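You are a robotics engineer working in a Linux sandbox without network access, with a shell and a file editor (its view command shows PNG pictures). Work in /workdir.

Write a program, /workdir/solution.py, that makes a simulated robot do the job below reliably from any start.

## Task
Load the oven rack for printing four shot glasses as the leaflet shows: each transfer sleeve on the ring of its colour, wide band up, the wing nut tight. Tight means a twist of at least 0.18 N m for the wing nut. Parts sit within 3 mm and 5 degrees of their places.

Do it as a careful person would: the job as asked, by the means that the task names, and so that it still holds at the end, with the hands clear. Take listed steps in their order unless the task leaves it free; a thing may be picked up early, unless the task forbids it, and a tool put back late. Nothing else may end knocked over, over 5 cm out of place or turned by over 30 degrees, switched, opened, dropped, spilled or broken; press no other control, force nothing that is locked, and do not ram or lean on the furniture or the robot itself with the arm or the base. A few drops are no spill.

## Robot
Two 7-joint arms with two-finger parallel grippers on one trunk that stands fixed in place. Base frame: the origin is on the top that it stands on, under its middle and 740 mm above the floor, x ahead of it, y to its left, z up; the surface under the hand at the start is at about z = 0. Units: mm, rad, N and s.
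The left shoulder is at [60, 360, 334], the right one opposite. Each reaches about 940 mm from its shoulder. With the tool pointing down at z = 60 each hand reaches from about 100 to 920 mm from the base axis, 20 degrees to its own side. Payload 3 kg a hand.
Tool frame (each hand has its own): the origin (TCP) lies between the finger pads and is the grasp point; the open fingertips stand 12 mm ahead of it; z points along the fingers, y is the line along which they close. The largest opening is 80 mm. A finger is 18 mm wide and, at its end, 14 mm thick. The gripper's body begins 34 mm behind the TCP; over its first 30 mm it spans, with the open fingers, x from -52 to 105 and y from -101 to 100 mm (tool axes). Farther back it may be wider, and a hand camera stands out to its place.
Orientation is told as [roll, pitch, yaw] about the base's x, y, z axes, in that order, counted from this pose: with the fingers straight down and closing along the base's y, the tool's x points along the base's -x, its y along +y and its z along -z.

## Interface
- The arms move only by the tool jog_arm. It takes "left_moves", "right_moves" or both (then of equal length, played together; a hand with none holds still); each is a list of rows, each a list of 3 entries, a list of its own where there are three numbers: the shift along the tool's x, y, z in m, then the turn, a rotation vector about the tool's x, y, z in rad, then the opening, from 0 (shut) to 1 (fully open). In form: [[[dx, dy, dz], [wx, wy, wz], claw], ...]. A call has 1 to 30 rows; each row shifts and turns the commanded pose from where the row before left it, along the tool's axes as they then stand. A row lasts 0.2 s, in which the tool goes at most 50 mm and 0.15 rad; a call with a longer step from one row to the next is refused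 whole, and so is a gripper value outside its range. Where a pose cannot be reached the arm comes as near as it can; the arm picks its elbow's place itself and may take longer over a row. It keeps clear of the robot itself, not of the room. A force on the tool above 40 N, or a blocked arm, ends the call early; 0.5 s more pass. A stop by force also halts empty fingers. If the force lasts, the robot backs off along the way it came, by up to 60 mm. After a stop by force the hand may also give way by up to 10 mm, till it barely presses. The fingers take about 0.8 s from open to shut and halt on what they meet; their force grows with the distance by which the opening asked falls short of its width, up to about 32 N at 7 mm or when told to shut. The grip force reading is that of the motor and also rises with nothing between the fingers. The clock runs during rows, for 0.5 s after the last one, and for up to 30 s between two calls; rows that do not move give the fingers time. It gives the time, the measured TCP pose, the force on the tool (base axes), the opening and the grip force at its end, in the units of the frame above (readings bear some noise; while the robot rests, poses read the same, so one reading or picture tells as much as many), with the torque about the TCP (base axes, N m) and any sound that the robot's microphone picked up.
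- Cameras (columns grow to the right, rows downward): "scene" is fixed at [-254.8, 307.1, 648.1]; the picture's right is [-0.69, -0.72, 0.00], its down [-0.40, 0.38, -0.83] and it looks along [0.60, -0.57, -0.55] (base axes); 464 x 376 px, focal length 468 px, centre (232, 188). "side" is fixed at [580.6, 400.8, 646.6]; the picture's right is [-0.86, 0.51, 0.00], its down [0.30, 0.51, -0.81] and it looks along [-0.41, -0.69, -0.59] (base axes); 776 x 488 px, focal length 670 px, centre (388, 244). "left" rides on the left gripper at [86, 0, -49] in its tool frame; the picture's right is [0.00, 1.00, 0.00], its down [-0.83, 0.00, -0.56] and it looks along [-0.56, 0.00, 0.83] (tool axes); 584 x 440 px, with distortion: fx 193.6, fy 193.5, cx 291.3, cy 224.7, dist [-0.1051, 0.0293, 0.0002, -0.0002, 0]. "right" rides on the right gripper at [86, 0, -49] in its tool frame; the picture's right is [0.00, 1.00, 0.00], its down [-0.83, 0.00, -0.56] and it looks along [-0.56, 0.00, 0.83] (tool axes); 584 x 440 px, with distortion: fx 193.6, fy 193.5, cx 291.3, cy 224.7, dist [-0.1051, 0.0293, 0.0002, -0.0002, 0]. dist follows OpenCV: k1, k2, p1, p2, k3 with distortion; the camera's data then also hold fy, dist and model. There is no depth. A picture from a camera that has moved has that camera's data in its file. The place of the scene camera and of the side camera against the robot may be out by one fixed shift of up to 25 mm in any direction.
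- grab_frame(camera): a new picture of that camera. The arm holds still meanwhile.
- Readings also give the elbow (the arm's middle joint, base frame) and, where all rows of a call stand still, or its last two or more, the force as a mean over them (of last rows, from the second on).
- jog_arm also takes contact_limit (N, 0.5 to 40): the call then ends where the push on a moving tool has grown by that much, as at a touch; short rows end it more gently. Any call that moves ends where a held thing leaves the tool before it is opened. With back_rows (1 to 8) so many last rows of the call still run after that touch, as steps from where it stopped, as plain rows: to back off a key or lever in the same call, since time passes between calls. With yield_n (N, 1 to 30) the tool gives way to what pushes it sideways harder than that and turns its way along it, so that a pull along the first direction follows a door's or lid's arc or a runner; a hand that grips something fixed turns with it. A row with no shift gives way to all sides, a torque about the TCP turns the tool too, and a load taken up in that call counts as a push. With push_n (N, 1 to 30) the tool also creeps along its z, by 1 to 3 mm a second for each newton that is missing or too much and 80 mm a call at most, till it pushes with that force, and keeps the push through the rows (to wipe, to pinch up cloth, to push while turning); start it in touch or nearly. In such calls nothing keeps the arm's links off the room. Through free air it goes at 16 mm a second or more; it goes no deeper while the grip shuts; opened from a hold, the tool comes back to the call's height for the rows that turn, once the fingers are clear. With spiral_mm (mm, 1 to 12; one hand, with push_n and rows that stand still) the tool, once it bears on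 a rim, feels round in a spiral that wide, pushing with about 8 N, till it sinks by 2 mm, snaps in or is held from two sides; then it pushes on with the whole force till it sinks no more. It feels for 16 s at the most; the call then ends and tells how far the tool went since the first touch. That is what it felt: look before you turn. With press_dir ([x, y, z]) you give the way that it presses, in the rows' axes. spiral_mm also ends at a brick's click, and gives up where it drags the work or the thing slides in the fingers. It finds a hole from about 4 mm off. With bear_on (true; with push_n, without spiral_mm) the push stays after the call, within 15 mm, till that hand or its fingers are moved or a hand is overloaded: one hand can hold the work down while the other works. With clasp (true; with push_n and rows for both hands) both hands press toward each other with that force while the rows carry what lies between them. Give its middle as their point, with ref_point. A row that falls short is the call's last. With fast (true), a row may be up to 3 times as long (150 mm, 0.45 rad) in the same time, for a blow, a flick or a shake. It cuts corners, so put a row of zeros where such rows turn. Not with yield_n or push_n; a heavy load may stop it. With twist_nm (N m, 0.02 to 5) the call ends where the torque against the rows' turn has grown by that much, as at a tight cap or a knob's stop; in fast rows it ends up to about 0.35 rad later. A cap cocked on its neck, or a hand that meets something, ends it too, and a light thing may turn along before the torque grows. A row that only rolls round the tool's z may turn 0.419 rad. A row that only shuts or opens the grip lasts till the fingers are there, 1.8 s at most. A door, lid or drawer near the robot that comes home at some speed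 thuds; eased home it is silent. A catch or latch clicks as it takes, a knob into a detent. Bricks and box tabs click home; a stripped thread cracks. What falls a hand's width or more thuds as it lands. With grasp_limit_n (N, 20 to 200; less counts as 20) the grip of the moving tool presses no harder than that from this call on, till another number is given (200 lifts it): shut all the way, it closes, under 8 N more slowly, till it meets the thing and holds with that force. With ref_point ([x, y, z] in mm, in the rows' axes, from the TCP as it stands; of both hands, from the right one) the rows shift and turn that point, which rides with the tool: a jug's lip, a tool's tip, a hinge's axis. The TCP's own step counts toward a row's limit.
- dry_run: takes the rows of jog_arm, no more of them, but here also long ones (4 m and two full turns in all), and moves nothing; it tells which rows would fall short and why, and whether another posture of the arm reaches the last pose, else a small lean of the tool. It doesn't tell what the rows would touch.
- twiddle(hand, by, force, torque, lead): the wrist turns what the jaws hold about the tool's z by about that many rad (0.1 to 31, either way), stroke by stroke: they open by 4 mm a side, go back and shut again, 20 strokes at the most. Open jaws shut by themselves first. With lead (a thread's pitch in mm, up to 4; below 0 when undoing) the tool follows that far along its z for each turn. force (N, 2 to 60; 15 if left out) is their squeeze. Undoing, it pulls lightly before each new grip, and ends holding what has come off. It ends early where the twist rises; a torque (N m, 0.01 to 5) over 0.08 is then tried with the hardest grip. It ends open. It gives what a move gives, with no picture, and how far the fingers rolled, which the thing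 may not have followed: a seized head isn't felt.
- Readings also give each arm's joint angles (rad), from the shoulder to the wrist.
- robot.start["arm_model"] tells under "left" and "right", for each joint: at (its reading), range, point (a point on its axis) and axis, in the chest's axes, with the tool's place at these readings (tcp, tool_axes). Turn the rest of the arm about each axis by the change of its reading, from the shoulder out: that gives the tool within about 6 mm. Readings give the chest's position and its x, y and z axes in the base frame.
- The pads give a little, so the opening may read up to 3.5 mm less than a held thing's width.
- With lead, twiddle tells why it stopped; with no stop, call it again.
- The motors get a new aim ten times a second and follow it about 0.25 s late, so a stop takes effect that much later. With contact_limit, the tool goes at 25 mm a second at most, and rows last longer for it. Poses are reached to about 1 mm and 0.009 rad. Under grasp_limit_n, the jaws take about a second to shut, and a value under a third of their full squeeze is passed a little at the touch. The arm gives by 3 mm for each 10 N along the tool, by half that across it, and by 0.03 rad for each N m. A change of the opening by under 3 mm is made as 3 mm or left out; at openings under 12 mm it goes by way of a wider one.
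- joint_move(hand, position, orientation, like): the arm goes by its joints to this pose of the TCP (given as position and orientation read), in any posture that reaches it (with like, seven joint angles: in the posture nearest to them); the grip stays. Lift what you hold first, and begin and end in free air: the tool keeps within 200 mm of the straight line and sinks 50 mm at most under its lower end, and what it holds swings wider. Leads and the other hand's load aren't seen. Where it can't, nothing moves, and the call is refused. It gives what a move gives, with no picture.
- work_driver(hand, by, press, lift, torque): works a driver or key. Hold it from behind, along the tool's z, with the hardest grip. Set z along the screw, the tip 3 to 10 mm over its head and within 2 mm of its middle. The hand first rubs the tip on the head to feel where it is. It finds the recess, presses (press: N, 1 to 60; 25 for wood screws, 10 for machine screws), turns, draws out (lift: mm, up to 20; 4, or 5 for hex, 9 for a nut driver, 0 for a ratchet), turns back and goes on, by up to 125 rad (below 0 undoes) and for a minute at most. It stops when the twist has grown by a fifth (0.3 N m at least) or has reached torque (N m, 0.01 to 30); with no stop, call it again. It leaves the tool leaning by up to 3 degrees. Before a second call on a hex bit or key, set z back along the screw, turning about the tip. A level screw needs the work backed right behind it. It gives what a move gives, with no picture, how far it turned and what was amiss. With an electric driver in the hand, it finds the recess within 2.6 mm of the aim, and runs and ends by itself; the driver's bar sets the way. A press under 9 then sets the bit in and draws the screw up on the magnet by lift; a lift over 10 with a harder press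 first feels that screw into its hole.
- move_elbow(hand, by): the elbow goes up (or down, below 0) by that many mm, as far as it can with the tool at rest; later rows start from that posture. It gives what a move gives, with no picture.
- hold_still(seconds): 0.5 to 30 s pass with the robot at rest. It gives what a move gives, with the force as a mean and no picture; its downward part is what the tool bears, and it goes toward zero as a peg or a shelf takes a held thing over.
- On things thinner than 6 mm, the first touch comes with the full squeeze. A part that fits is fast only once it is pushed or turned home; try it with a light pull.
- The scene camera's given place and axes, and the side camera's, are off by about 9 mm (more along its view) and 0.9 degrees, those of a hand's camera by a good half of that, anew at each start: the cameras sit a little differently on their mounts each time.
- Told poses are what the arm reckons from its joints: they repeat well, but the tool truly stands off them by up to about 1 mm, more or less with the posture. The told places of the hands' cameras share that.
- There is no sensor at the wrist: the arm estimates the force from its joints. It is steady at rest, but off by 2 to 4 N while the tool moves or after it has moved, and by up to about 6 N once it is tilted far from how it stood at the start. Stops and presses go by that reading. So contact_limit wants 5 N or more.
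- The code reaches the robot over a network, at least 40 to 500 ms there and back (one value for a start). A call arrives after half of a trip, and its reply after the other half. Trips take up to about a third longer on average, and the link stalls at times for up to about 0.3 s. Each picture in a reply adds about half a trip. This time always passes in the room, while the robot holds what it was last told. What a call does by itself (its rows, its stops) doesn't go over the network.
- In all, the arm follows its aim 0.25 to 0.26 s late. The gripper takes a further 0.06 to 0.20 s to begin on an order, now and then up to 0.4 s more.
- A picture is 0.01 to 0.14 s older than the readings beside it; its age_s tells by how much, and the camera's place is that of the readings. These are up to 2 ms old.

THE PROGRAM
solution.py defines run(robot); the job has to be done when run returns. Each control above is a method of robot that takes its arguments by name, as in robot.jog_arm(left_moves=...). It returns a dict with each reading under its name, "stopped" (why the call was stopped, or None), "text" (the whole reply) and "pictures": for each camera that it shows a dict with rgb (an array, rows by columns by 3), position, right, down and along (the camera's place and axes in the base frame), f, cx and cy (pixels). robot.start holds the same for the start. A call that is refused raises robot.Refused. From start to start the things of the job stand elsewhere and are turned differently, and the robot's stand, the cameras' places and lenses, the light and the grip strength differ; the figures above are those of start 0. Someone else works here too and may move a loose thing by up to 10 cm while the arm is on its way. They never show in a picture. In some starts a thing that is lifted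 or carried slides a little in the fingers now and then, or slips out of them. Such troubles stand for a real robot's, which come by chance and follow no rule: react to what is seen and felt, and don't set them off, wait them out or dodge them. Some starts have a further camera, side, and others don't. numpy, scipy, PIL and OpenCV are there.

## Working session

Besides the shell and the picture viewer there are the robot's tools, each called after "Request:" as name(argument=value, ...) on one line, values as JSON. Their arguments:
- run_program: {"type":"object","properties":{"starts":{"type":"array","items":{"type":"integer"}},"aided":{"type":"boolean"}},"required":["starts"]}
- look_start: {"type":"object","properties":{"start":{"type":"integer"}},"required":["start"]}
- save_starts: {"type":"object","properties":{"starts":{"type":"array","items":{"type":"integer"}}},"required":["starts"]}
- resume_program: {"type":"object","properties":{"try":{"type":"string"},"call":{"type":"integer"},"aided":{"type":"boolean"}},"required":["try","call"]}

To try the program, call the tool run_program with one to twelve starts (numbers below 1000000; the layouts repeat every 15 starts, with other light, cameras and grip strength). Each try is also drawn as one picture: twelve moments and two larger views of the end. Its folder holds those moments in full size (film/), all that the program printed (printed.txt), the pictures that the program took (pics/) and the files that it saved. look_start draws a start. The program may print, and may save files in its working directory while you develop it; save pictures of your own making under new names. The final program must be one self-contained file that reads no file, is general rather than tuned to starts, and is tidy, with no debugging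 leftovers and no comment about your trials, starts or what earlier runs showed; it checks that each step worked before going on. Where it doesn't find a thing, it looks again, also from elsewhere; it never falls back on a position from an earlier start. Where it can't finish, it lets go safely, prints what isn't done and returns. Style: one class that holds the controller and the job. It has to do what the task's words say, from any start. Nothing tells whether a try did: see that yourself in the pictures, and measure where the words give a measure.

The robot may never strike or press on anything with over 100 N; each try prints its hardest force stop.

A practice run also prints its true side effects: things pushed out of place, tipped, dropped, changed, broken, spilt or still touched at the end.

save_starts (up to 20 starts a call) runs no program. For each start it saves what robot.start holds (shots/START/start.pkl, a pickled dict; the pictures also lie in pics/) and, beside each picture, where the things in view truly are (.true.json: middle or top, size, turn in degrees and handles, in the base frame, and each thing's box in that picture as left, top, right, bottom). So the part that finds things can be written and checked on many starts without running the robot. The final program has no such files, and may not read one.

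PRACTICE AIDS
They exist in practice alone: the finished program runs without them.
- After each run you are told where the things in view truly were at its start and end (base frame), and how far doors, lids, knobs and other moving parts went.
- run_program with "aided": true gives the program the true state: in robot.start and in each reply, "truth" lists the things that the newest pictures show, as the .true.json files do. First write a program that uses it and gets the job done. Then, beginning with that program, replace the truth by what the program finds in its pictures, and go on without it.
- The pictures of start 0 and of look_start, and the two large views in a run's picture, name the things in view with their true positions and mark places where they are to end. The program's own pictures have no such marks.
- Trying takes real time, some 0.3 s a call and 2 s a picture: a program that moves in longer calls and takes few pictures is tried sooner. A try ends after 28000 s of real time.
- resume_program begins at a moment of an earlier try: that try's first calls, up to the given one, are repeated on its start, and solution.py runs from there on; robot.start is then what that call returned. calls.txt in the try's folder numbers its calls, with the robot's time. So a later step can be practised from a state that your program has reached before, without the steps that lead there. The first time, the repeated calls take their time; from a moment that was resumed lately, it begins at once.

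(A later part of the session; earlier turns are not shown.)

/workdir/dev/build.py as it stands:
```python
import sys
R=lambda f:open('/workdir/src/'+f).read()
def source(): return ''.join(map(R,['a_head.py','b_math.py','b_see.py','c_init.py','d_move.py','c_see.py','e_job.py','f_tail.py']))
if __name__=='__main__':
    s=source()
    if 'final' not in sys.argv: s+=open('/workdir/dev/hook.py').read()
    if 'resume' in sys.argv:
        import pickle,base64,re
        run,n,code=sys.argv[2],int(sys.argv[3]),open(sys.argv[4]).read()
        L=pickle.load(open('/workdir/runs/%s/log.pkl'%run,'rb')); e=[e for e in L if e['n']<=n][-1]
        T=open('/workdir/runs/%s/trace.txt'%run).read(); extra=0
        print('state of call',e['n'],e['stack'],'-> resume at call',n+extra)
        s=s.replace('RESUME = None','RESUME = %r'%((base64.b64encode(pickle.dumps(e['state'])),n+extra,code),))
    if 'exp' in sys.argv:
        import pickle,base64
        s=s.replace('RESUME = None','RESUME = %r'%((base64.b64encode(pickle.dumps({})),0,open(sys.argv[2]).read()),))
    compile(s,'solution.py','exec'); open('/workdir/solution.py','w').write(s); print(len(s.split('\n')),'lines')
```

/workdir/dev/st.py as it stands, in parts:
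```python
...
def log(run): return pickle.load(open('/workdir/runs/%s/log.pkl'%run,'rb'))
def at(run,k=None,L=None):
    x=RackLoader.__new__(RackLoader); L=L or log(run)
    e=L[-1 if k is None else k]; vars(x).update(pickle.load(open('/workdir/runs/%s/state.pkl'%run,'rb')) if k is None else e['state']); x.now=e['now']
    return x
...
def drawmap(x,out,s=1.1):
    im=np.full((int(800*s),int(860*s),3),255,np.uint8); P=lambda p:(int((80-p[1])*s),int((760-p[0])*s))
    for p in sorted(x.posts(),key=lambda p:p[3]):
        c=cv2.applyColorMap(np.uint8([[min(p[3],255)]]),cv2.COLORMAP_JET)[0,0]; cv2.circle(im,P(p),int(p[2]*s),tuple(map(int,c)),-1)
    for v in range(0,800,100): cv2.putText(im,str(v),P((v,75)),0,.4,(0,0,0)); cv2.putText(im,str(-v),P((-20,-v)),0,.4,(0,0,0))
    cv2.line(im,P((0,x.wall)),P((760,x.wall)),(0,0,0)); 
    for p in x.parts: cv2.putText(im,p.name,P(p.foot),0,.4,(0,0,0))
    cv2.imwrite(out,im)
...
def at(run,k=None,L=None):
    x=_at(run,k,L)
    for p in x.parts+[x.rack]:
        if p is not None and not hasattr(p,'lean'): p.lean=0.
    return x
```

```bash
cd /workdir; sed -n 1255,1300p runs/036_start0/trace.txt | cut -c1-210; echo ......; sed -n 725,750p runs/036_start0/trace.txt | cut -c1-210; cat tmp/exp_nudge.py; cat dev/hook.py | head -80
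```

```text
    < access <sleeve [ 385. -475.    0.] y-19> [{sort={height=74.00 radius=20.50 hold=59.20 opening=56.00 width=41.00 entry=88.00 seat=8.00 aside=0.00 squeeze=39.50 release=8.00 fold=48 soft=True} pitch=1.19 si
    < access <sleeve [ 355. -430.    0.] y-13> [{sort={height=74.00 radius=20.50 hold=59.20 opening=56.00 width=41.00 entry=88.00 seat=8.00 aside=0.00 squeeze=39.50 release=8.00 fold=48 soft=True} pitch=1.19 si
    < access <sleeve [ 355. -505.    0.] y-26> [{sort={height=74.00 radius=20.50 hold=59.20 opening=56.00 width=41.00 entry=88.00 seat=8.00 aside=0.00 squeeze=39.50 release=8.00 fold=48 soft=True} pitch=1.19 si
    < plan_transfer <sleeve:blue [ 312.82 -511.16   20.5 ] y217 tilt90.0> <sleeve [ 415. -430.    0.] y-11> = None
    < plan_transfer <sleeve:blue [ 312.82 -511.16   20.5 ] y217 tilt90.0> <sleeve [ 430. -205.    0.] y23> = None
    < plan_transfer <sleeve:blue [ 312.82 -511.16   20.5 ] y217 tilt90.0> <sleeve [ 415. -505.    0.] y-22> = None
    < plan_transfer <sleeve:blue [ 312.82 -511.16   20.5 ] y217 tilt90.0> <sleeve [ 415. -385.    0.] y-4> = None
    < plan_transfer <sleeve:blue [ 312.82 -511.16   20.5 ] y217 tilt90.0> <sleeve [ 415. -295.    0.] y10> = None
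    < plan_transfer <sleeve:blue [ 312.82 -511.16   20.5 ] y217 tilt90.0> <sleeve [ 430. -340.    0.] y3> = None
    < plan_transfer <sleeve:blue [ 312.82 -511.16   20.5 ] y217 tilt90.0> <sleeve [ 385. -355.    0.] y1> = None
    < plan_transfer <sleeve:blue [ 312.82 -511.16   20.5 ] y217 tilt90.0> <sleeve [ 370. -100.    0.] y40> = None
    < plan_transfer <sleeve:blue [ 312.82 -511.16   20.5 ] y217 tilt90.0> <sleeve [ 385. -535.    0.] y-28> = None
    < plan_transfer <sleeve:blue [ 312.82 -511.16   20.5 ] y217 tilt90.0> <sleeve [ 385. -475.    0.] y-19> = None
    < plan_transfer <sleeve:blue [ 312.82 -511.16   20.5 ] y217 tilt90.0> <sleeve [ 355. -430.    0.] y-13> = None
    < plan_transfer <sleeve:blue [ 312.82 -511.16   20.5 ] y217 tilt90.0> <sleeve [ 355. -505.    0.] y-26> = None
    < plan_transfer <sleeve:blue [ 312.82 -511.16   20.5 ] y217 tilt90.0> <sleeve [ 378.  -430.    20.5] y0 tilt90.0> = {sort={height=74.00 radius=20.50 hold=14.80 opening=56.00 width=41.00 entry=88.00 seat=8.0
    < plan_transfer <sleeve [ 378.  -430.    20.5] y0 tilt90.0> <sleeve [ 415. -430.    0.] y-11> <sleeve:blue [ 312.82 -511.16   20.5 ] y217 tilt90.0> = {sort={height=74.00 radius=20.50 hold=59.20 opening=56.0
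   < relay  = [<sleeve [ 378.  -430.    20.5] y0 tilt90.0> {sort={height=74.00 radius=20.50 hold=14.80 opening=56.00 width=41.00 entry=88.00 seat=8.00 aside=0.00 squeeze=39.50 release=8.00 fold=48 soft=True} pi
  < plan_next  = [<sleeve:blue [ 312.82 -511.16   20.5 ] y217 tilt90.0> <sleeve [ 378.  -430.    20.5] y0 tilt90.0> {sort={height=74.00 radius=20.50 hold=14.80 opening=56.00 width=41.00 entry=88.00 seat=8.00 as
  > transfer <sleeve:blue [ 312.82 -511.16   20.5 ] y217 tilt90.0> <sleeve [ 378.  -430.    20.5] y0 tilt90.0> {sort={height=74.00 radius=20.50 hold=14.80 opening=56.00 width=41.00 entry=88.00 seat=8.00 aside=0
   > fetch <sleeve:blue [ 312.82 -511.16   20.5 ] y217 tilt90.0> {sort={height=74.00 radius=20.50 hold=14.80 opening=56.00 width=41.00 entry=88.00 seat=8.00 aside=0.00 squeeze=39.50 release=8.00 fold=48 soft=Tr
      #540 joint r t1063 [335.5, -494.1, 169.5] [0, 34, 37] F [-0.1, 1.3, 0.4] Tz 0.07 w 55.6 0.0 q [-1.3, -0.5, 1.2, 2.8, -0.0, 0.9, -0.9]   
      #541 jog_a r t1064 [335.3, -494.3, 169.3] [0, 34, 37] F [0.0, 1.2, 0.0] Tz 0.05 w 55.6 0.0   
      #542 pic [192]
     < refit <sleeve:blue [ 312.82 -511.16   20.5 ] y217 tilt90.0> [view] [6 4 2.50 1.50] = <sleeve:blue [ 313.06 -511.32   20.5 ] y-143 tilt90.0 q0.79>
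    < sight <sleeve:blue [ 313.06 -511.32   20.5 ] y-143 tilt90.0> = True
      #543 jog_a r t1066 [302.8, -518.2, 49.4] [0, 34, 37] F [0.7, 3.3, -0.4] Tz 0.3 w 55.6 0.1   
      #544 pic [193]
     < refit <sleeve:blue [ 313.06 -511.32   20.5 ] y-143 tilt90.0> [view] [6 4 2.50 1.50] = <sleeve:blue [ 313.13 -511.45   20.5 ] y-144 tilt90.0 q0.64>
    < sight <sleeve:blue [ 313.13 -511.45   20.5 ] y-144 tilt90.0> = True
      #545 jog_a r t1067 [304.2, -518.0, 48.3] [0, 34, 37] F [0.9, 2.0, -1.1] Tz 0.24 w 55.6 0.1  STOP stopped in row 1 (right hand): the force on the tool passed its limit at 40 N (the readings are from after 
      #546 jog_a r t1068 [304.2, -517.9, 48.4] [0, 34, 37] F [0.9, 2.3, -0.7] Tz 0.27 w 55.6 0.2   
      #547 jog_a r t1069 [304.3, -517.2, 49.0] [0, 34, 36] F [0.4, 3.1, -1.9] Tz 0.35 w 55.6 0.1   
      #548 jog_a r t1071 [333.8, -494.8, 170.2] [0, 34, 36] F [-0.1, 1.6, -0.1] Tz 0.22 w 55.6 0.1   
   < fetch  = False (10s)
      #549 jog_a r t1072 [333.7, -495.0, 169.9] [0, 34, 36] F [-0.1, 1.5, 0.0] Tz 0.22 w 55.6 0.1   
  < transfer  = False (10s)
 < load_next sleeve = False (52s)
 > survey sleeve
      #550 joint r t1074 [473.9, -323.5, 356.4] [-27, 22, 16] F [-0.4, -0.1, 0.5] Tz 0.01 w 55.6 0.1 q [-1.1, -0.7, 1.2, 2.3, 0.1, 1.4, -0.5]   
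      #551 joint r t1076 [397.3, -422.7, 383.4] [0, 5, 0] F [0.2, 0.6, 1.2] Tz 0.23 w 55.6 0.0 q [-0.9, -0.8, 0.6, 2.5, 0.4, 1.4, -0.6]   
      #552 pic [194]
      #553 joint r t1078 [334.4, -333.1, 378.5] [0, 8, 0] F [0.4, 0.3, -0.1] Tz 0.14 w 55.6 0.0 q [-0.6, -1.0, 0.5, 2.6, 0.4, 1.6, -0.3]   
      #554 pic [195]
      #555 joint r t1079 [397.4, -242.3, 383.5] [0, 5, 0] F [-0.2, -0.6, 0.4] Tz 0.12 w 55.6 0.0 q [-0.6, -0.8, 0.7, 2.4, 0.5, 1.5, -0.1]   
      #556 pic [196]
......
      #329 pic [114]
  < refit <sleeve:blue [ 301.19 -522.33   -0.  ] y0 q0.95> [view] [6 4 2.50 1.50] = <sleeve:blue [ 301.41 -522.67   -0.  ] y0 q0.72>
 < sight <sleeve:blue [ 301.41 -522.67   -0.  ] y0 q0.95> = True
      #330 jog_a r t606 [302.5, -520.6, 95.5] [0, 34, 53] F [-1.1, 1.7, -0.4] Tz 0.23 w 54.5 0.1   
      #331 pic [115]
  < refit <sleeve:blue [ 301.41 -522.67   -0.  ] y0 q0.95> [view] [6 4 2.50 1.50] = <sleeve:blue [ 301.81 -522.24   -0.  ] y0 q0.62>
 < sight <sleeve:blue [ 301.81 -522.24   -0.  ] y0 q0.95> = True
      #332 jog_a r t607 [304.1, -519.9, 92.2] [0, 34, 53] F [0.8, 0.5, -0.2] Tz 0.06 w 54.5 0.0   
      #333 jog_a r t608 [303.1, -519.5, 69.7] [0, 34, 52] F [-1.1, 1.0, 0.2] Tz 0.14 w 54.5 0.1 {'contact_limit': 7}  
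      #334 jog_a r t609 [303.1, -519.5, 69.9] [0, 34, 52] F [-1.4, 1.0, 0.8] Tz 0.16 w 41.2 6.0   
      #335 jog_a r t610 [302.7, -519.7, 95.5] [0, 34, 53] F [0.0, 2.0, -0.7] Tz 0.22 w 41.2 6.0   
      #336 jog_a r t612 [327.8, -488.8, 175.4] [0, 34, 53] F [0.9, 1.3, 0.8] Tz -0.01 w 41.2 5.8   
      #337 pic [116]
        TRUTH wave transfer sleeve [326.0, -491.0, 143.0] yaw -15.0 tilt 1 [105.0, 180.0]
 < measure_held view = [0.69 [-0.8   0.12  0.78  0.36  0.06  0.  ]]
< fetch  = True (6s)
      #338 jog_a r t615 [319.1, -499.1, 127.1] [0, 3, 52] F [0.4, 0.8, 0.5] Tz 0.11 w 41.2 6.0 {'contact_limit': 8} STOP stopped in row 6 (right hand): the force on the tool passed its limit at 40 N (the readin
      #339 jog_a r t616 [319.1, -499.1, 127.1] [0, 3, 52] F [0.3, 0.9, 0.4] Tz 0.12 w 64.3 0.1   
      #340 jog_a r t618 [319.0, -499.6, 217.8] [0, 3, 52] F [-1.7, 0.5, -0.1] Tz 0.12 w 64.3 0.1   
> survey 
      #341 joint r t620 [406.3, -422.1, 386.4] [0, 5, 0] F [1.0, 0.3, -0.4] Tz 0.05 w 64.3 0.1 q [-1.5, -1.2, 0.9, 2.4, 0.7, 1.7, -0.9]   
      #342 pic [117]
        TRUTH wave transfer sleeve [303.0, -513.0, 21.0] yaw -38.0 tilt 90 [-8.0, 49.0]
      #343 joint r t622 [448.4, -273.6, 449.9] [2, -11, 9] F [-0.2, -0.1, 0.4] Tz 0.07 w 64.3 0.0 q [-0.8, -0.9, 0.7, 2.4, 0.7, 1.4, -0.5]   
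      #344 joint r t623 [343.3, -332.7, 382.0] [0, 8, 0] F [0.4, 0.6, -0.2] Tz 0.07 w 64.3 0.1 q [-0.6, -0.9, 0.5, 2.6, 0.4, 1.6, -0.3]   
      #345 pic [118]
for hand in SIDE:
    x.hand = hand
    x.line(np.array([*x.pose()[0][:2], max(x.pose()[0][2], 380)]))
x.travel(PARKED); x.hand = 'right'; x.survey()
try:
  for name, tilt in (('glass', 38), ('sleeve', 42)):
    part = min((p for p in x.parts if p.name == name), key=lambda p: length(p.foot[:2] - (350, -400)))
    stop = thing(name, part.foot, 0.)
    hold = x.plan_transfer(part, stop)
    if hold and x.fetch(part, hold):
        axes = attitude(hold.pick.yaw, hold.pitch - np.radians(tilt))
        x.line(part.foot + (hold.sort.hold + 45) * UP + 25 * heading(hold.pick.yaw), axes, contact_limit=8)
        x.grip(hold.sort.opening + 8); x.held = None
        x.line(x.pose()[0] + 90 * UP)
    x.survey()
    for again in range(2):
      for p in x.parts:
        if p.lean:
            w = x.plan_nudge(p, x.posts(p)); say('STEP before', _brief(p), middle_of(p), w.ease, w.ease and w.points[2] - w.points[1])
            x.nudge(p); x.survey(); say('STEP after', [(_brief(p), middle_of(p)) for p in x.parts if p.lean], x.missing(name)); break
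    x.load_all(name); say('STEP done', name)
except Unfinished as e: say('STEP UNFINISHED', e)


# ---------- development hook ----------
import pickle, time, builtins, traceback, copy as _copy
np.set_printoptions(precision=2, suppress=True, linewidth=240)
_T = open('trace.txt', 'w')
def say(*a): builtins.print(*a, file=_T, flush=True)
def _brief(o):
    if isinstance(o, SimpleNamespace):
        if hasattr(o, 'rgb'): return 'view'
        if hasattr(o, 'name'): return '<%s%s %s y%.0f%s%s%s>' % (o.name, ':' + o.colour if getattr(o, 'colour', 0) else '', o.foot, np.degrees(o.yaw), ' tilt%.1f' % np.degrees(np.arccos(min(o.axes[2, 2], 1))) if o.axes[2, 2] < .99999 else '', ' q%.2f' % o.quality if hasattr(o, 'quality') else '', ' @' + o.seat if o.seat else '')
        return '{' + ' '.join('%s=%s' % (k, _brief(v)) for k, v in vars(o).items() if k not in ('q',)) + '}'
    if isinstance(o, (list, tuple)): return '[' + ' '.join(map(_brief, o)) + ']' if len(o) < 6 else '[%d]' % len(o)
    if isinstance(o, np.ndarray): return str(o) if o.size < 10 and o.ndim < 2 else 'arr%s' % (o.shape,)
    if isinstance(o, (float, np.floating)): return '%.2f' % o
    return str(o)
class Rec:
    def __init__(s, r): s.r = r; s.Refused = r.Refused; s.start = r.start; s.n = 0; s.log = []; s.last = 'right'; s.seen = {}; s.truth = []; s.sounds = []
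    def __getattr__(s, name):
        def f(**k):
            try: o = getattr(s.r, name)(**k)
            except s.r.Refused as e:
                say('      REFUSED', name, k.get('position'), str(e)[:160]); raise
            s.n += 1
            if name == 'grab_frame':
                c = s.ctl; s.truth = o.get('truth') or []
                s.log.append(dict(n=s.n, picture=o['pictures'][k['camera']], now={a: b for a, b in c.now.items() if a != 'pictures'}, truth=s.truth, stack=list(STACK),
                                  state=_copy.deepcopy({a: b for a, b in vars(c).items() if a not in ('robot', 'now')})))
                say('      #%d pic [%d]' % (s.n, len(s.log) - 1))
                for t in [t for t in s.truth if 'yaw' in t and 'tilt' in t]:
                    old = s.seen.setdefault(t['name'], [])
                    if not any(length(np.subtract(t['centre'], p[0])) < 1.8 and abs(t['tilt'] - p[1]) < 2 for p in old):
                        if len(s.log) > 8: say('        TRUTH', t['name'], t['centre'], 'yaw', t['yaw'], 'tilt', t['tilt'], t['foot_top_z'])
                        old.append((t['centre'], t['tilt']))
            else:
                if name == 'dry_run': say('      dry', o.get('text')); return o
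                h = k.get('hand') or ('left' if 'left_moves' in k else 'right' if 'right_moves' in k else s.last); s.last = h
                ex = {a: b for a, b in k.items() if a not in ('left_moves', 'right_moves', 'hand', 'position', 'orientation', 'like')}
                more = {a: b for a, b in o.items() if not a.startswith(('left', 'right', 'chest', 'stop')) and a not in ('t', 'stopped', 'text', 'pictures', 'truth')}
                say('      #%d %s %s t%.0f' % (s.n, name[:5], h[0], o['t']), o[h + '_position'], np.degrees(o[h + '_orientation']).round().astype(int).tolist(), 'F', o[h + '_force'], 'Tz', o[h + '_wrist_torque'][2], 'w', o[h + '_width'], o[h + '_finger_force'],
                    *(['q', np.round(o[h + '_joint angles'], 1).tolist()] if 'like' in k else []), ex or '', ('STOP ' + str(o['stopped'])[:150]) if o['stopped'] else '', more or '')
            return o
        return f
STACK = []
def _wrap(name, fn):
    def g(self, *a, **k):
        if name in LOUD: say('%s> %s %s' % (' ' * len(STACK), name, ' '.join(map(_brief, a))))
        STACK.append(name); t = time.time()
        try: r = fn(self, *a, **k)
        finally: STACK.pop()
        if not (name == 'refit' and ('survey' in STACK or 'unchanged' in STACK)): say('%s< %s %s = %s%s' % (' ' * len(STACK), name, '' if name in LOUD else ' '.join(map(_brief, a)), _brief(r), ' (%.0fs)' % (time.time() - t) if time.time() - t > 3 else ''))
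        return r
    return g
MUTE = set('in_place open_seats topness walls reading other_arm load roll pose joints jog line grip on_rack posts room_gap arm_ease postures strokes travel_ease route swing travel look blockers off_rack missing seats move_rack goal run has_slid carry_to hangs held_pose'.split())
LOUD = set('plan_next plan_clearing withdraw survey transfer fetch insert deliver tighten shift_rack relay set_down inspect'.split())
for _n, _f in list(vars(RackLoader).items()):
    if callable(_f) and not _n.startswith('_') and _n not in MUTE: setattr(RackLoader, _n, _wrap(_n, _f))
RESUME = None
def run(robot):
    rec = Rec(robot); x = rec.ctl = RackLoader(rec); t = time.time()
    try:
        if RESUME:
            import base64; vars(x).update(pickle.loads(base64.b64decode(RESUME[0]))); rec.n = RESUME[1]; exec(RESUME[2], dict(globals(), x=x, rec=rec))
        else: x.run()
    except Exception: say(traceback.format_exc()); raise
    finally:
        say('END real %.0f s, robot %.0f s, %d calls, %d pics' % (time.time() - t, x.now['t'], rec.n, len(rec.log)))
        pickle.dump(rec.log, open('log.pkl', 'wb')); pickle.dump({a: b for a, b in vars(x).items() if a not in ('robot', 'now')}, open('state.pkl', 'wb'))
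```

```bash
cd /workdir; grep -n -i -A14 "nudge" runs/036_start8/trace.txt | cut -c1-200 | head -90
```

```text
131:< plan_nudge <glass [ 424.62 -387.02   19.  ] y240 tilt90.0> arr(535, 4) = {ease=0.11 axes=arr(3, 3) points=arr(4, 3)} (4s)
132-STEP before <glass [ 424.62 -387.02   19.  ] y240 tilt90.0> [ 404.89 -421.81   19.  ] 0.10746659748998039 [21.27 37.5   0.  ]
133-  < access <glass [ 409.82 -413.11   19.  ] y240 tilt90.0> [13] arr(535, 4) = 0.00
134-  < access <glass [ 439.42 -360.92   19.  ] y240 tilt90.0> [13] arr(535, 4) = 0.85
135-  < access <glass [ 398.53 -372.22   19.  ] y240 tilt90.0> [13] arr(535, 4) = 0.01
136-  < access <glass [ 397.49 -434.86   19.  ] y240 tilt90.0> [13] arr(535, 4) = 0.00
137-  < access <glass [ 376.78 -359.88   19.  ] y240 tilt90.0> [13] arr(535, 4) = 2.28
138-  < access <glass [ 382.69 -460.95   19.  ] y240 tilt90.0> [13] arr(535, 4) = 0.00
139: < plan_nudge <glass [ 424.62 -387.02   19.  ] y240 tilt90.0> arr(535, 4) = {ease=0.11 axes=arr(3, 3) points=arr(4, 3)} (4s)
140-      #75 joint r t186 [372.7, -478.1, 162.3] [0, 25, 180] F [1.2, 1.7, 1.4] Tz -0.15 w 62.4 0.1 q [0.8, -0.4, -1.0, 2.8, 1.9, -0.3, 1.0]   
141-      #76 jog_a r t188 [373.0, -477.9, 162.3] [0, 25, 180] F [1.2, 1.8, 1.3] Tz -0.16 w 0.0 23.0   
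142-      #77 jog_a r t194 [372.7, -478.6, 22.0] [0, 25, 180] F [1.7, 0.2, 0.6] Tz 0.05 w 0.0 23.1 {'contact_limit': 7}  
143-      #78 jog_a r t197 [394.3, -442.4, 22.3] [0, 25, 180] F [0.0, 2.6, 0.9] Tz -0.19 w 0.0 23.1 {'contact_limit': 7}  
144-      #79 jog_a r t199 [394.4, -441.4, 131.6] [0, 25, 180] F [1.3, 0.8, -1.2] Tz -0.18 w 0.0 23.3   
145:< nudge <glass [ 424.62 -387.02   19.  ] y240 tilt90.0> = None (13s)
146-> survey 
147-      #80 joint r t203 [397.5, -485.7, 201.2] [14, 9, -41] F [1.6, 0.7, 0.8] Tz 0.07 w 0.0 22.9 q [0.1, -0.3, -0.6, 2.8, 0.2, 0.8, 0.2]   
148-      #81 joint r t205 [415.0, -444.7, 403.4] [0, 5, 0] F [0.8, 1.1, 0.6] Tz 0.0 w 0.0 23.1 q [0.0, -0.6, -0.2, 2.4, -0.1, 1.4, -0.1]   
149-      #82 pic [30]
150-        TRUTH white shot glass [416.0, -388.0, 19.0] yaw -23.0 tilt 90 [-4.0, 41.0]
151-      #83 joint r t206 [351.6, -354.6, 398.9] [0, 8, 0] F [1.3, -0.4, 1.6] Tz -0.01 w 0.0 22.8 q [-0.0, -0.8, 0.0, 2.6, 0.0, 1.5, 0.0]   
152-      #84 pic [31]
153-      #85 joint r t208 [415.5, -264.7, 403.0] [0, 5, 0] F [-0.5, -0.2, 0.5] Tz 0.0 w 0.0 22.6 q [-0.0, -0.6, 0.2, 2.4, 0.1, 1.4, 0.1]   
154-      #86 pic [32]
155-      #87 joint r t210 [370.2, -124.9, 395.2] [0, 10, 0] F [1.0, 1.1, 0.8] Tz 0.04 w 0.0 22.4 q [0.0, -0.5, 0.5, 2.3, 0.3, 1.4, 0.4]   
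156-      #88 pic [33]
157-      #89 joint r t212 [271.2, -141.6, 340.2] [0, 34, 50] F [1.7, 2.2, -0.5] Tz -0.02 w 0.0 23.3 q [0.2, -0.4, 0.5, 2.4, 0.1, 1.7, -0.2]   
158-      #90 pic [34]
159-      #91 joint r t215 [337.6, -304.0, 340.0] [0, 34, 0] F [0.7, 1.9, 0.6] Tz 0.08 w 0.0 22.4 q [-0.2, -0.5, 0.3, 2.5, 0.2, 1.7, 0.0]   
--
217:< plan_nudge <glass [ 431.26 -351.03   19.  ] y248 tilt90.0> arr(502, 4) = {ease=0.00}
218-STEP before <glass [ 431.26 -351.03   19.  ] y248 tilt90.0> [ 416.01 -388.01   19.  ] 0.0 0.0
219-  < access <glass [ 419.83 -378.76   19.  ] y248 tilt90.0> [13] arr(502, 4) = 0.50
220-  < access <glass [ 459.   -362.47   19.  ] y248 tilt90.0> [13] arr(502, 4) = 0.00
221-  < access <glass [ 410.29 -401.87   19.  ] y248 tilt90.0> [13] arr(502, 4) = 0.00
222-  < access <glass [ 398.85 -429.61   19.  ] y248 tilt90.0> [13] arr(502, 4) = 0.00
223: < plan_nudge <glass [ 431.26 -351.03   19.  ] y248 tilt90.0> arr(502, 4) = {ease=0.00}
224:< nudge <glass [ 431.26 -351.03   19.  ] y248 tilt90.0> = None
225-> survey 
226-      #121 joint r t314 [417.4, -439.2, 408.7] [0, 5, 0] F [1.4, -0.7, 1.9] Tz -0.15 w 0.0 23.1 q [-0.8, -0.6, 0.4, 2.4, 0.2, 1.4, -0.4]   
227-      #122 pic [48]
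228-      #123 joint r t316 [354.2, -349.3, 404.5] [0, 8, 0] F [0.9, 2.0, -0.8] Tz -0.08 w 0.0 23.0 q [-0.7, -0.9, 0.5, 2.5, 0.3, 1.6, -0.4]   
229-      #124 pic [49]
230-      #125 joint r t318 [417.4, -259.3, 408.1] [0, 5, 0] F [0.8, 1.3, -1.0] Tz 0.01 w 0.0 22.9 q [-0.8, -0.8, 0.8, 2.3, 0.5, 1.6, -0.3]   
231-      #126 pic [50]
232-      #127 joint r t320 [372.0, -119.0, 401.1] [0, 10, 0] F [0.3, 0.4, 0.6] Tz -0.04 w 0.0 22.0 q [-0.5, -0.7, 0.8, 2.3, 0.5, 1.6, 0.2]   
233-      #128 pic [51]
234-      #129 joint r t322 [274.3, -136.1, 345.8] [0, 34, 50] F [2.1, 1.3, -0.8] Tz -0.04 w 0.0 23.1 q [-0.2, -0.6, 0.9, 2.4, 0.2, 1.8, -0.4]   
235-      #130 pic [52]
236-      #131 joint r t324 [340.3, -299.7, 345.9] [0, 34, 0] F [1.1, -0.9, -0.6] Tz 0.01 w 0.0 23.1 q [-0.6, -0.5, 0.6, 2.4, 0.3, 1.8, -0.1]   
237-      #132 pic [53]
238-      #133 joint r t326 [443.4, -380.3, 347.2] [0, 32, 0] F [1.0, -1.1, -1.0] Tz -0.13 w 0.0 23.2 q [-0.7, -0.2, 0.6, 2.2, 0.0, 1.7, -0.1]   
--
647:< plan_nudge <sleeve:orange [ 340.67 -497.86   20.5 ] y208 tilt90.0> arr(576, 4) = {ease=1.07 axes=arr(3, 3) points=arr(4, 3)}
648-STEP before <sleeve:orange [ 340.67 -497.86   20.5 ] y208 tilt90.0> [ 308.09 -515.39   20.5 ] 1.0667067780078303 [86.4  46.48  0.  ]
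649-  < access <sleeve [ 314.25 -512.07   20.5 ] y208 tilt90.0> [13] arr(576, 4) = 0.00
650-  < access <sleeve [ 354.89 -524.28   20.5 ] y208 tilt90.0> [13] arr(576, 4) = 1.00
651-  < access <sleeve [ 367.09 -483.65   20.5 ] y208 tilt90.0> [13] arr(576, 4) = 0.79
652-  < access <sleeve [ 292.24 -523.92   20.5 ] y208 tilt90.0> [13] arr(576, 4) = 0.47
653-  < access <sleeve [ 366.73 -546.3    20.5 ] y208 tilt90.0> [13] arr(576, 4) = 2.50
654-  < access <sleeve [ 389.11 -471.8    20.5 ] y208 tilt90.0> [13] arr(576, 4) = 0.64
655-  < access <sleeve [ 265.82 -538.13   20.5 ] y208 tilt90.0> [13] arr(576, 4) = 0.50
656-  < access <sleeve [ 415.53 -457.59   20.5 ] y208 tilt90.0> [13] arr(576, 4) = 2.35
657: < plan_nudge <sleeve:orange [ 340.67 -497.86   20.5 ] y208 tilt90.0> arr(576, 4) = {ease=1.07 axes=arr(3, 3) points=arr(4, 3)}
658-      #333 joint r t713 [253.2, -543.8, 162.0] [0, 25, -37] F [-1.4, 0.0, 0.0] Tz -0.02 w 64.0 0.1 q [-2.0, -1.3, 1.4, 2.7, 1.0, 1.6, -0.9]   
659-      #334 jog_a r t715 [253.2, -543.9, 161.9] [0, 25, -37] F [-1.5, -0.5, -0.5] Tz -0.04 w 0.0 23.8   
660-      #335 jog_a r t721 [252.8, -545.6, 28.6] [0, 25, -37] F [1.6, 0.8, -0.3] Tz 0.13 w 0.0 23.3 {'contact_limit': 7} STOP stopped in row 7 (right hand): the force on the tool changed by as much a
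661-      #336 jog_a r t723 [253.3, -545.4, 138.3] [0, 25, -37] F [0.2, -1.2, -0.3] Tz -0.17 w 0.0 23.7   
662:< nudge <sleeve:orange [ 340.67 -497.86   20.5 ] y208 tilt90.0> = None (9s)
663-> survey 
664-      #337 joint r t725 [391.5, -433.3, 390.9] [0, 5, 0] F [-0.5, 0.2, -0.7] Tz -0.01 w 0.0 23.4 q [-1.5, -1.2, 0.9, 2.4, 0.7, 1.8, -1.0]   
665-      #338 pic [121]
666-      #339 joint r t727 [498.2, -321.1, 393.4] [19, -14, 4] F [-1.0, 0.4, -0.3] Tz -0.14 w 0.0 23.0 q [-1.3, -1.0, 0.9, 2.4, 1.1, 1.6, -0.9]   
667-      #340 joint r t729 [328.3, -342.9, 387.1] [0, 8, 0] F [0.1, 0.1, 1.0] Tz 0.01 w 0.0 22.9 q [-0.6, -1.0, 0.5, 2.6, 0.3, 1.6, -0.4]   
668-      #341 pic [122]
669-      #342 joint r t731 [391.5, -253.1, 391.3] [0, 5, 0] F [-0.3, -2.2, 0.9] Tz -0.04 w 0.0 23.4 q [-0.5, -0.8, 0.6, 2.5, 0.4, 1.5, -0.1]   
670-      #343 pic [123]
671-      #344 joint r t733 [346.3, -114.5, 384.0] [0, 10, 0] F [1.0, 0.9, -2.4] Tz -0.04 w 0.0 23.7 q [-0.4, -0.8, 0.8, 2.3, 0.6, 1.6, 0.2]   
672-      #345 pic [124]
673-      #346 joint r t736 [248.5, -130.5, 328.9] [0, 34, 50] F [-0.9, -0.9, 0.4] Tz -0.05 w 0.0 23.2 q [-0.1, -0.6, 0.8, 2.4, 0.3, 1.7, -0.4]   
674-      #347 pic [125]
675-      #348 joint r t738 [314.5, -293.6, 328.9] [0, 34, 0] F [0.3, -0.2, 0.3] Tz -0.06 w 0.0 23.4 q [-0.5, -0.6, 0.6, 2.5, 0.3, 1.7, -0.1]   
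676-      #349 pic [126]
--
735:< plan_nudge <sleeve:orange [ 340.71 -498.01   20.5 ] y208 tilt90.0> arr(530, 4) = {ease=1.06 axes=arr(3, 3) points=arr(4, 3)}
736-STEP before <sleeve:orange [ 340.71 -498.01   20.5 ] y208 tilt90.0> [ 308.15 -515.58   20.5 ] 1.0591774694661285 [86.34 46.59  0.  ]
737-  < access <sleeve [ 314.31 -512.25   20.5 ] y208 tilt90.0> [13] arr(530, 4) = 0.00
738-  < access <sleeve [ 354.96 -524.41   20.5 ] y208 tilt90.0> [13] arr(530, 4) = 1.00
739-  < access <sleeve [ 367.11 -483.76   20.5 ] y208 tilt90.0> [13] arr(530, 4) = 0.84
740-  < access <sleeve [ 292.31 -524.13   20.5 ] y208 tilt90.0> [13] arr(530, 4) = 0.48
```

```bash
cd /workdir; cat dev/st.py; cat tmp/t36.py; ls runs/036_start0 runs/036_start0/film; grep -n "find_wall" runs/036_start0/trace.txt | cut -c1-120 | head -4;  grep -n "find_wall" runs/036_start8/trace.txt | cut -c1-120 | head -4
```

```text
import sys,pickle,time; sys.path.insert(0,'/workdir/dev')
import build; exec(build.source())
np.set_printoptions(precision=2,suppress=True,linewidth=220)
def log(run): return pickle.load(open('/workdir/runs/%s/log.pkl'%run,'rb'))
def at(run,k=None,L=None):
    x=RackLoader.__new__(RackLoader); L=L or log(run)
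    e=L[-1 if k is None else k]; vars(x).update(pickle.load(open('/workdir/runs/%s/state.pkl'%run,'rb')) if k is None else e['state']); x.now=e['now']
    return x
def view_of(x,e):
    x.now=e['now']; x.robot=SimpleNamespace(grab_frame=lambda camera:{'pictures':{camera:e['picture']}}); return x.look()
def drawmap(x,out,s=1.1):
    im=np.full((int(800*s),int(860*s),3),255,np.uint8); P=lambda p:(int((80-p[1])*s),int((760-p[0])*s))
    for p in sorted(x.posts(),key=lambda p:p[3]):
        c=cv2.applyColorMap(np.uint8([[min(p[3],255)]]),cv2.COLORMAP_JET)[0,0]; cv2.circle(im,P(p),int(p[2]*s),tuple(map(int,c)),-1)
    for v in range(0,800,100): cv2.putText(im,str(v),P((v,75)),0,.4,(0,0,0)); cv2.putText(im,str(-v),P((-20,-v)),0,.4,(0,0,0))
    cv2.line(im,P((0,x.wall)),P((760,x.wall)),(0,0,0)); 
    for p in x.parts: cv2.putText(im,p.name,P(p.foot),0,.4,(0,0,0))
    cv2.imwrite(out,im)
_at=at
def at(run,k=None,L=None):
    x=_at(run,k,L)
    for p in x.parts+[x.rack]:
        if p is not None and not hasattr(p,'lean'): p.lean=0.
    return x
exec(open('/workdir/dev/st.py').read())
x=at(sys.argv[1]); print(x.wall, len(x.clutter)); drawmap(x,'/workdir/tmp/o.png',1.)
runs/036_start0:
calls.txt
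film
film.png
log.pkl
pics
printed.txt
solution.py
state.pkl
trace.txt

runs/036_start0/film:
00_0s.png
01_50s.png
02_95s.png
03_175s.png
04_276s.png
05_372s.png
06_544s.png
07_690s.png
08_850s.png
09_1063s.png
10_1529s.png
11_1753s.png
36: < find_wall [10] = -581.50
115: < find_wall [16] = -581.50
199: < find_wall [16] = -581.50
276: < find_wall [16] = -581.50
34: < find_wall [9] = -682.00
115: < find_wall [16] = -682.00
202: < find_wall [16] = -682.00
277: < find_wall [16] = -682.00
```

```bash
cd /workdir; cat > tmp/t44.py <<'E'
exec(open('/workdir/dev/st.py').read())
L=log('036_start0')
im=np.hstack([L[k]['picture']['rgb'] for k in (192,193)])
cv2.imwrite('/workdir/tmp/o.png',cv2.resize(im[...,::-1],None,fx=1.4,fy=1.4))
x=at('036_start0',193,L); drawmap(x,'/workdir/tmp/map.png',1.)
E
python tmp/t44.py
```

```text
(no output)
```

View /workdir/tmp/o.png

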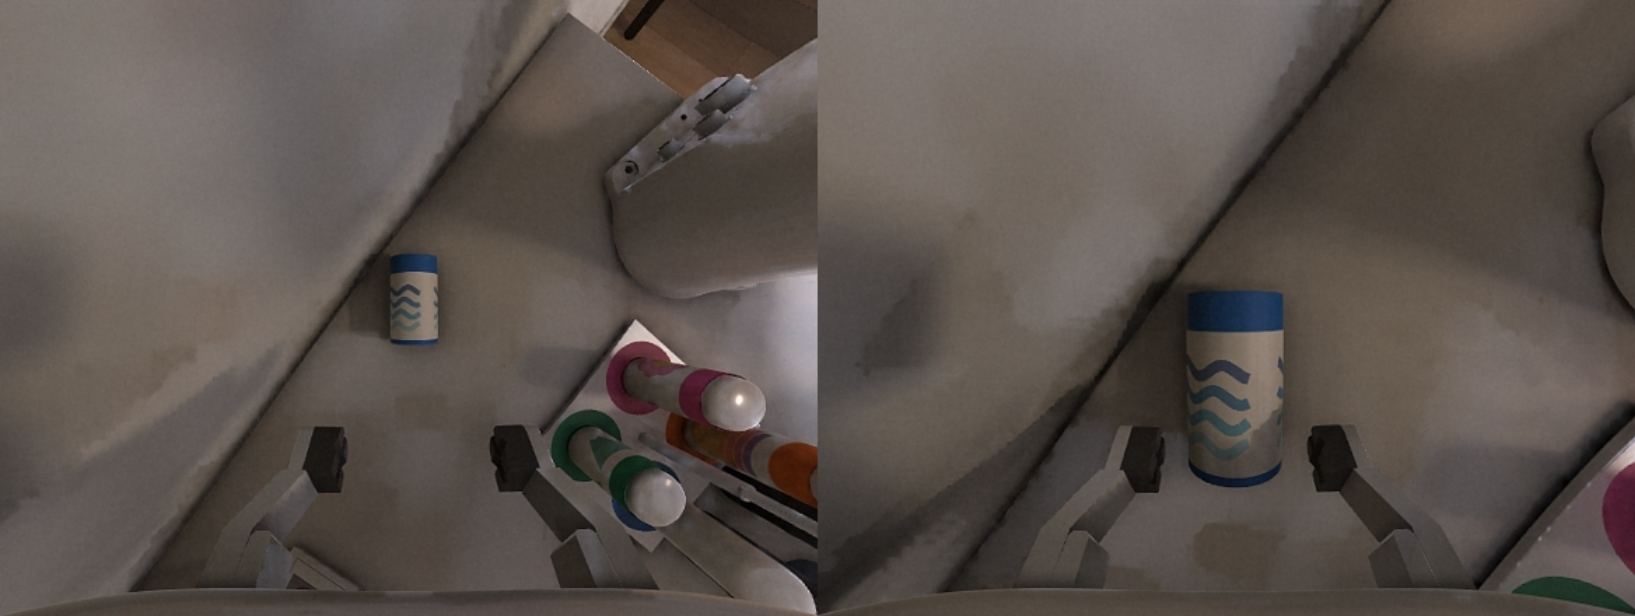

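View /workdir/runs/036_start0/film/09_1063s.png

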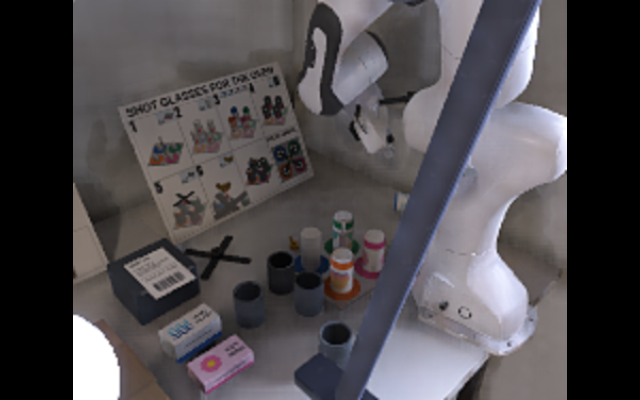

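```bash
cd /workdir; for r in 031 032 033 034 035; do for d in runs/${r}_start*; do a=$(grep -c "passed its limit" $d/trace.txt); b=$(grep -c "< plan_next  = None" $d/trace.txt); [ "$a$b" != "00" ] && echo $d hard $a noplan $b; done; done; cat dev/stat.sh; grep -h "passed its limit" runs/03[1-5]_start*/trace.txt | cut -c1-130
```

```text
runs/031_start11 hard 0 noplan 21
runs/031_start12 hard 1 noplan 0
runs/031_start2 hard 1 noplan 10
runs/033_start48 hard 0 noplan 15
runs/033_start49 hard 1 noplan 0
runs/033_start50 hard 1 noplan 0
runs/034_start59 hard 0 noplan 3
runs/035_start76 hard 0 noplan 18
for r in /workdir/runs/$1*; do t=$r/trace.txt; echo $(basename $r) surveys $(grep -c "> survey" $t) insertfail $(grep -c "< insert  = False" $t) spirals $(grep -c "spiral_mm" $t) relays $(grep -c "> relay" $t) fetchfail $(grep -c "< fetch  = False" $t) delivfail $(grep -c "< deliver  = False" $t) stands $(grep -c "< stand" $t) left $(grep -c "held thing left" $t) leant $(grep -c "leant on" $t) blocked $(grep -c "was blocked" $t) fallen $(grep -c "< spot_fallen" $t) tracebacks $(grep -c Traceback $t); done
      #230 joint r t394 [627.7, -247.9, 336.8] [12, 19, 2] F [-2.2, -2.0, 1.1] Tz -0.14 w 53.4 0.0 q [-0.9, 0.8, 1.4, 1.6, -0.5, 1
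      #574 joint r t1083 [341.2, -218.2, 100.3] [15, 18, 98] F [0.5, -2.1, 0.6] Tz -0.12 w 26.2 0.1 q [-1.0, 0.4, 1.5, 2.7, -0.8, 
      #232 joint r t417 [-30.2, -521.8, 189.7] [1, 74, -162] F [1.6, -0.5, -2.3] Tz 0.15 w 53.9 0.1 q [-0.9, -0.7, -1.7, 2.7, -0.0
      #425 jog_a r t711 [458.5, -345.7, 15.5] [0, 34, 157] F [1.0, 2.2, 0.1] Tz -0.32 w 33.7 0.0 {'contact_limit': 7} STOP stopped
```

```bash
cd /workdir; sed -n 740,752p runs/036_start8/trace.txt | cut -c1-200; grep -h STOP runs/036_start*/trace.txt | grep -v "contact_limit': 6" | grep "w 0.0" | cut -c1-150
```

```text
  < access <sleeve [ 292.31 -524.13   20.5 ] y208 tilt90.0> [13] arr(530, 4) = 0.48
  < access <sleeve [ 366.83 -546.41   20.5 ] y208 tilt90.0> [13] arr(530, 4) = 2.50
  < access <sleeve [ 389.11 -471.89   20.5 ] y208 tilt90.0> [13] arr(530, 4) = 0.64
  < access <sleeve [ 265.9  -538.37   20.5 ] y208 tilt90.0> [13] arr(530, 4) = 0.50
  < access <sleeve [ 415.51 -457.64   20.5 ] y208 tilt90.0> [13] arr(530, 4) = 2.37
 < plan_nudge <sleeve:orange [ 340.71 -498.01   20.5 ] y208 tilt90.0> arr(530, 4) = {ease=1.06 axes=arr(3, 3) points=arr(4, 3)}
      #378 joint r t834 [253.7, -544.5, 162.6] [0, 25, -38] F [0.9, -0.7, 0.0] Tz 0.0 w 0.0 23.7 q [-2.0, -1.3, 1.4, 2.7, 1.0, 1.6, -0.9]   
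      #379 jog_a r t835 [253.8, -544.5, 162.5] [0, 25, -38] F [0.6, -1.0, -0.1] Tz -0.01 w 0.0 23.1   
      #380 jog_a r t841 [253.4, -546.1, 26.9] [0, 25, -37] F [0.2, 0.2, 0.2] Tz -0.06 w 0.0 23.5 {'contact_limit': 7} STOP stopped in row 8 (right hand): the force on the tool changed by as much as wa
      #381 jog_a r t843 [253.4, -545.7, 137.0] [0, 25, -38] F [1.5, 0.2, -1.8] Tz -0.04 w 0.0 23.5   
< nudge <sleeve:orange [ 340.71 -498.01   20.5 ] y208 tilt90.0> = None (10s)
> survey 
      #382 joint r t845 [392.9, -440.4, 381.7] [0, 5, 0] F [-0.3, -0.4, -0.1] Tz -0.01 w 0.0 23.8 q [-1.5, -1.2, 0.9, 2.4, 0.7, 1.7, -1.0]   
      #208 jog_a r t479 [313.4, -516.0, 149.3] [0, 34, 37] F [-1.8, 2.3, 0.8] Tz 0.17 w 0.0 16.0  STOP stopped in row 4 (right hand): the held thing l
      #31 jog_a r t60 [415.8, -433.1, 157.2] [0, 34, 68] F [-1.4, -0.2, -0.9] Tz 0.07 w 0.0 22.6  STOP stopped in row 4 (right hand): the held thing l
      #335 jog_a r t721 [252.8, -545.6, 28.6] [0, 25, -37] F [1.6, 0.8, -0.3] Tz 0.13 w 0.0 23.3 {'contact_limit': 7} STOP stopped in row 7 (right han
      #380 jog_a r t841 [253.4, -546.1, 26.9] [0, 25, -37] F [0.2, 0.2, 0.2] Tz -0.06 w 0.0 23.5 {'contact_limit': 7} STOP stopped in row 8 (right han
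```

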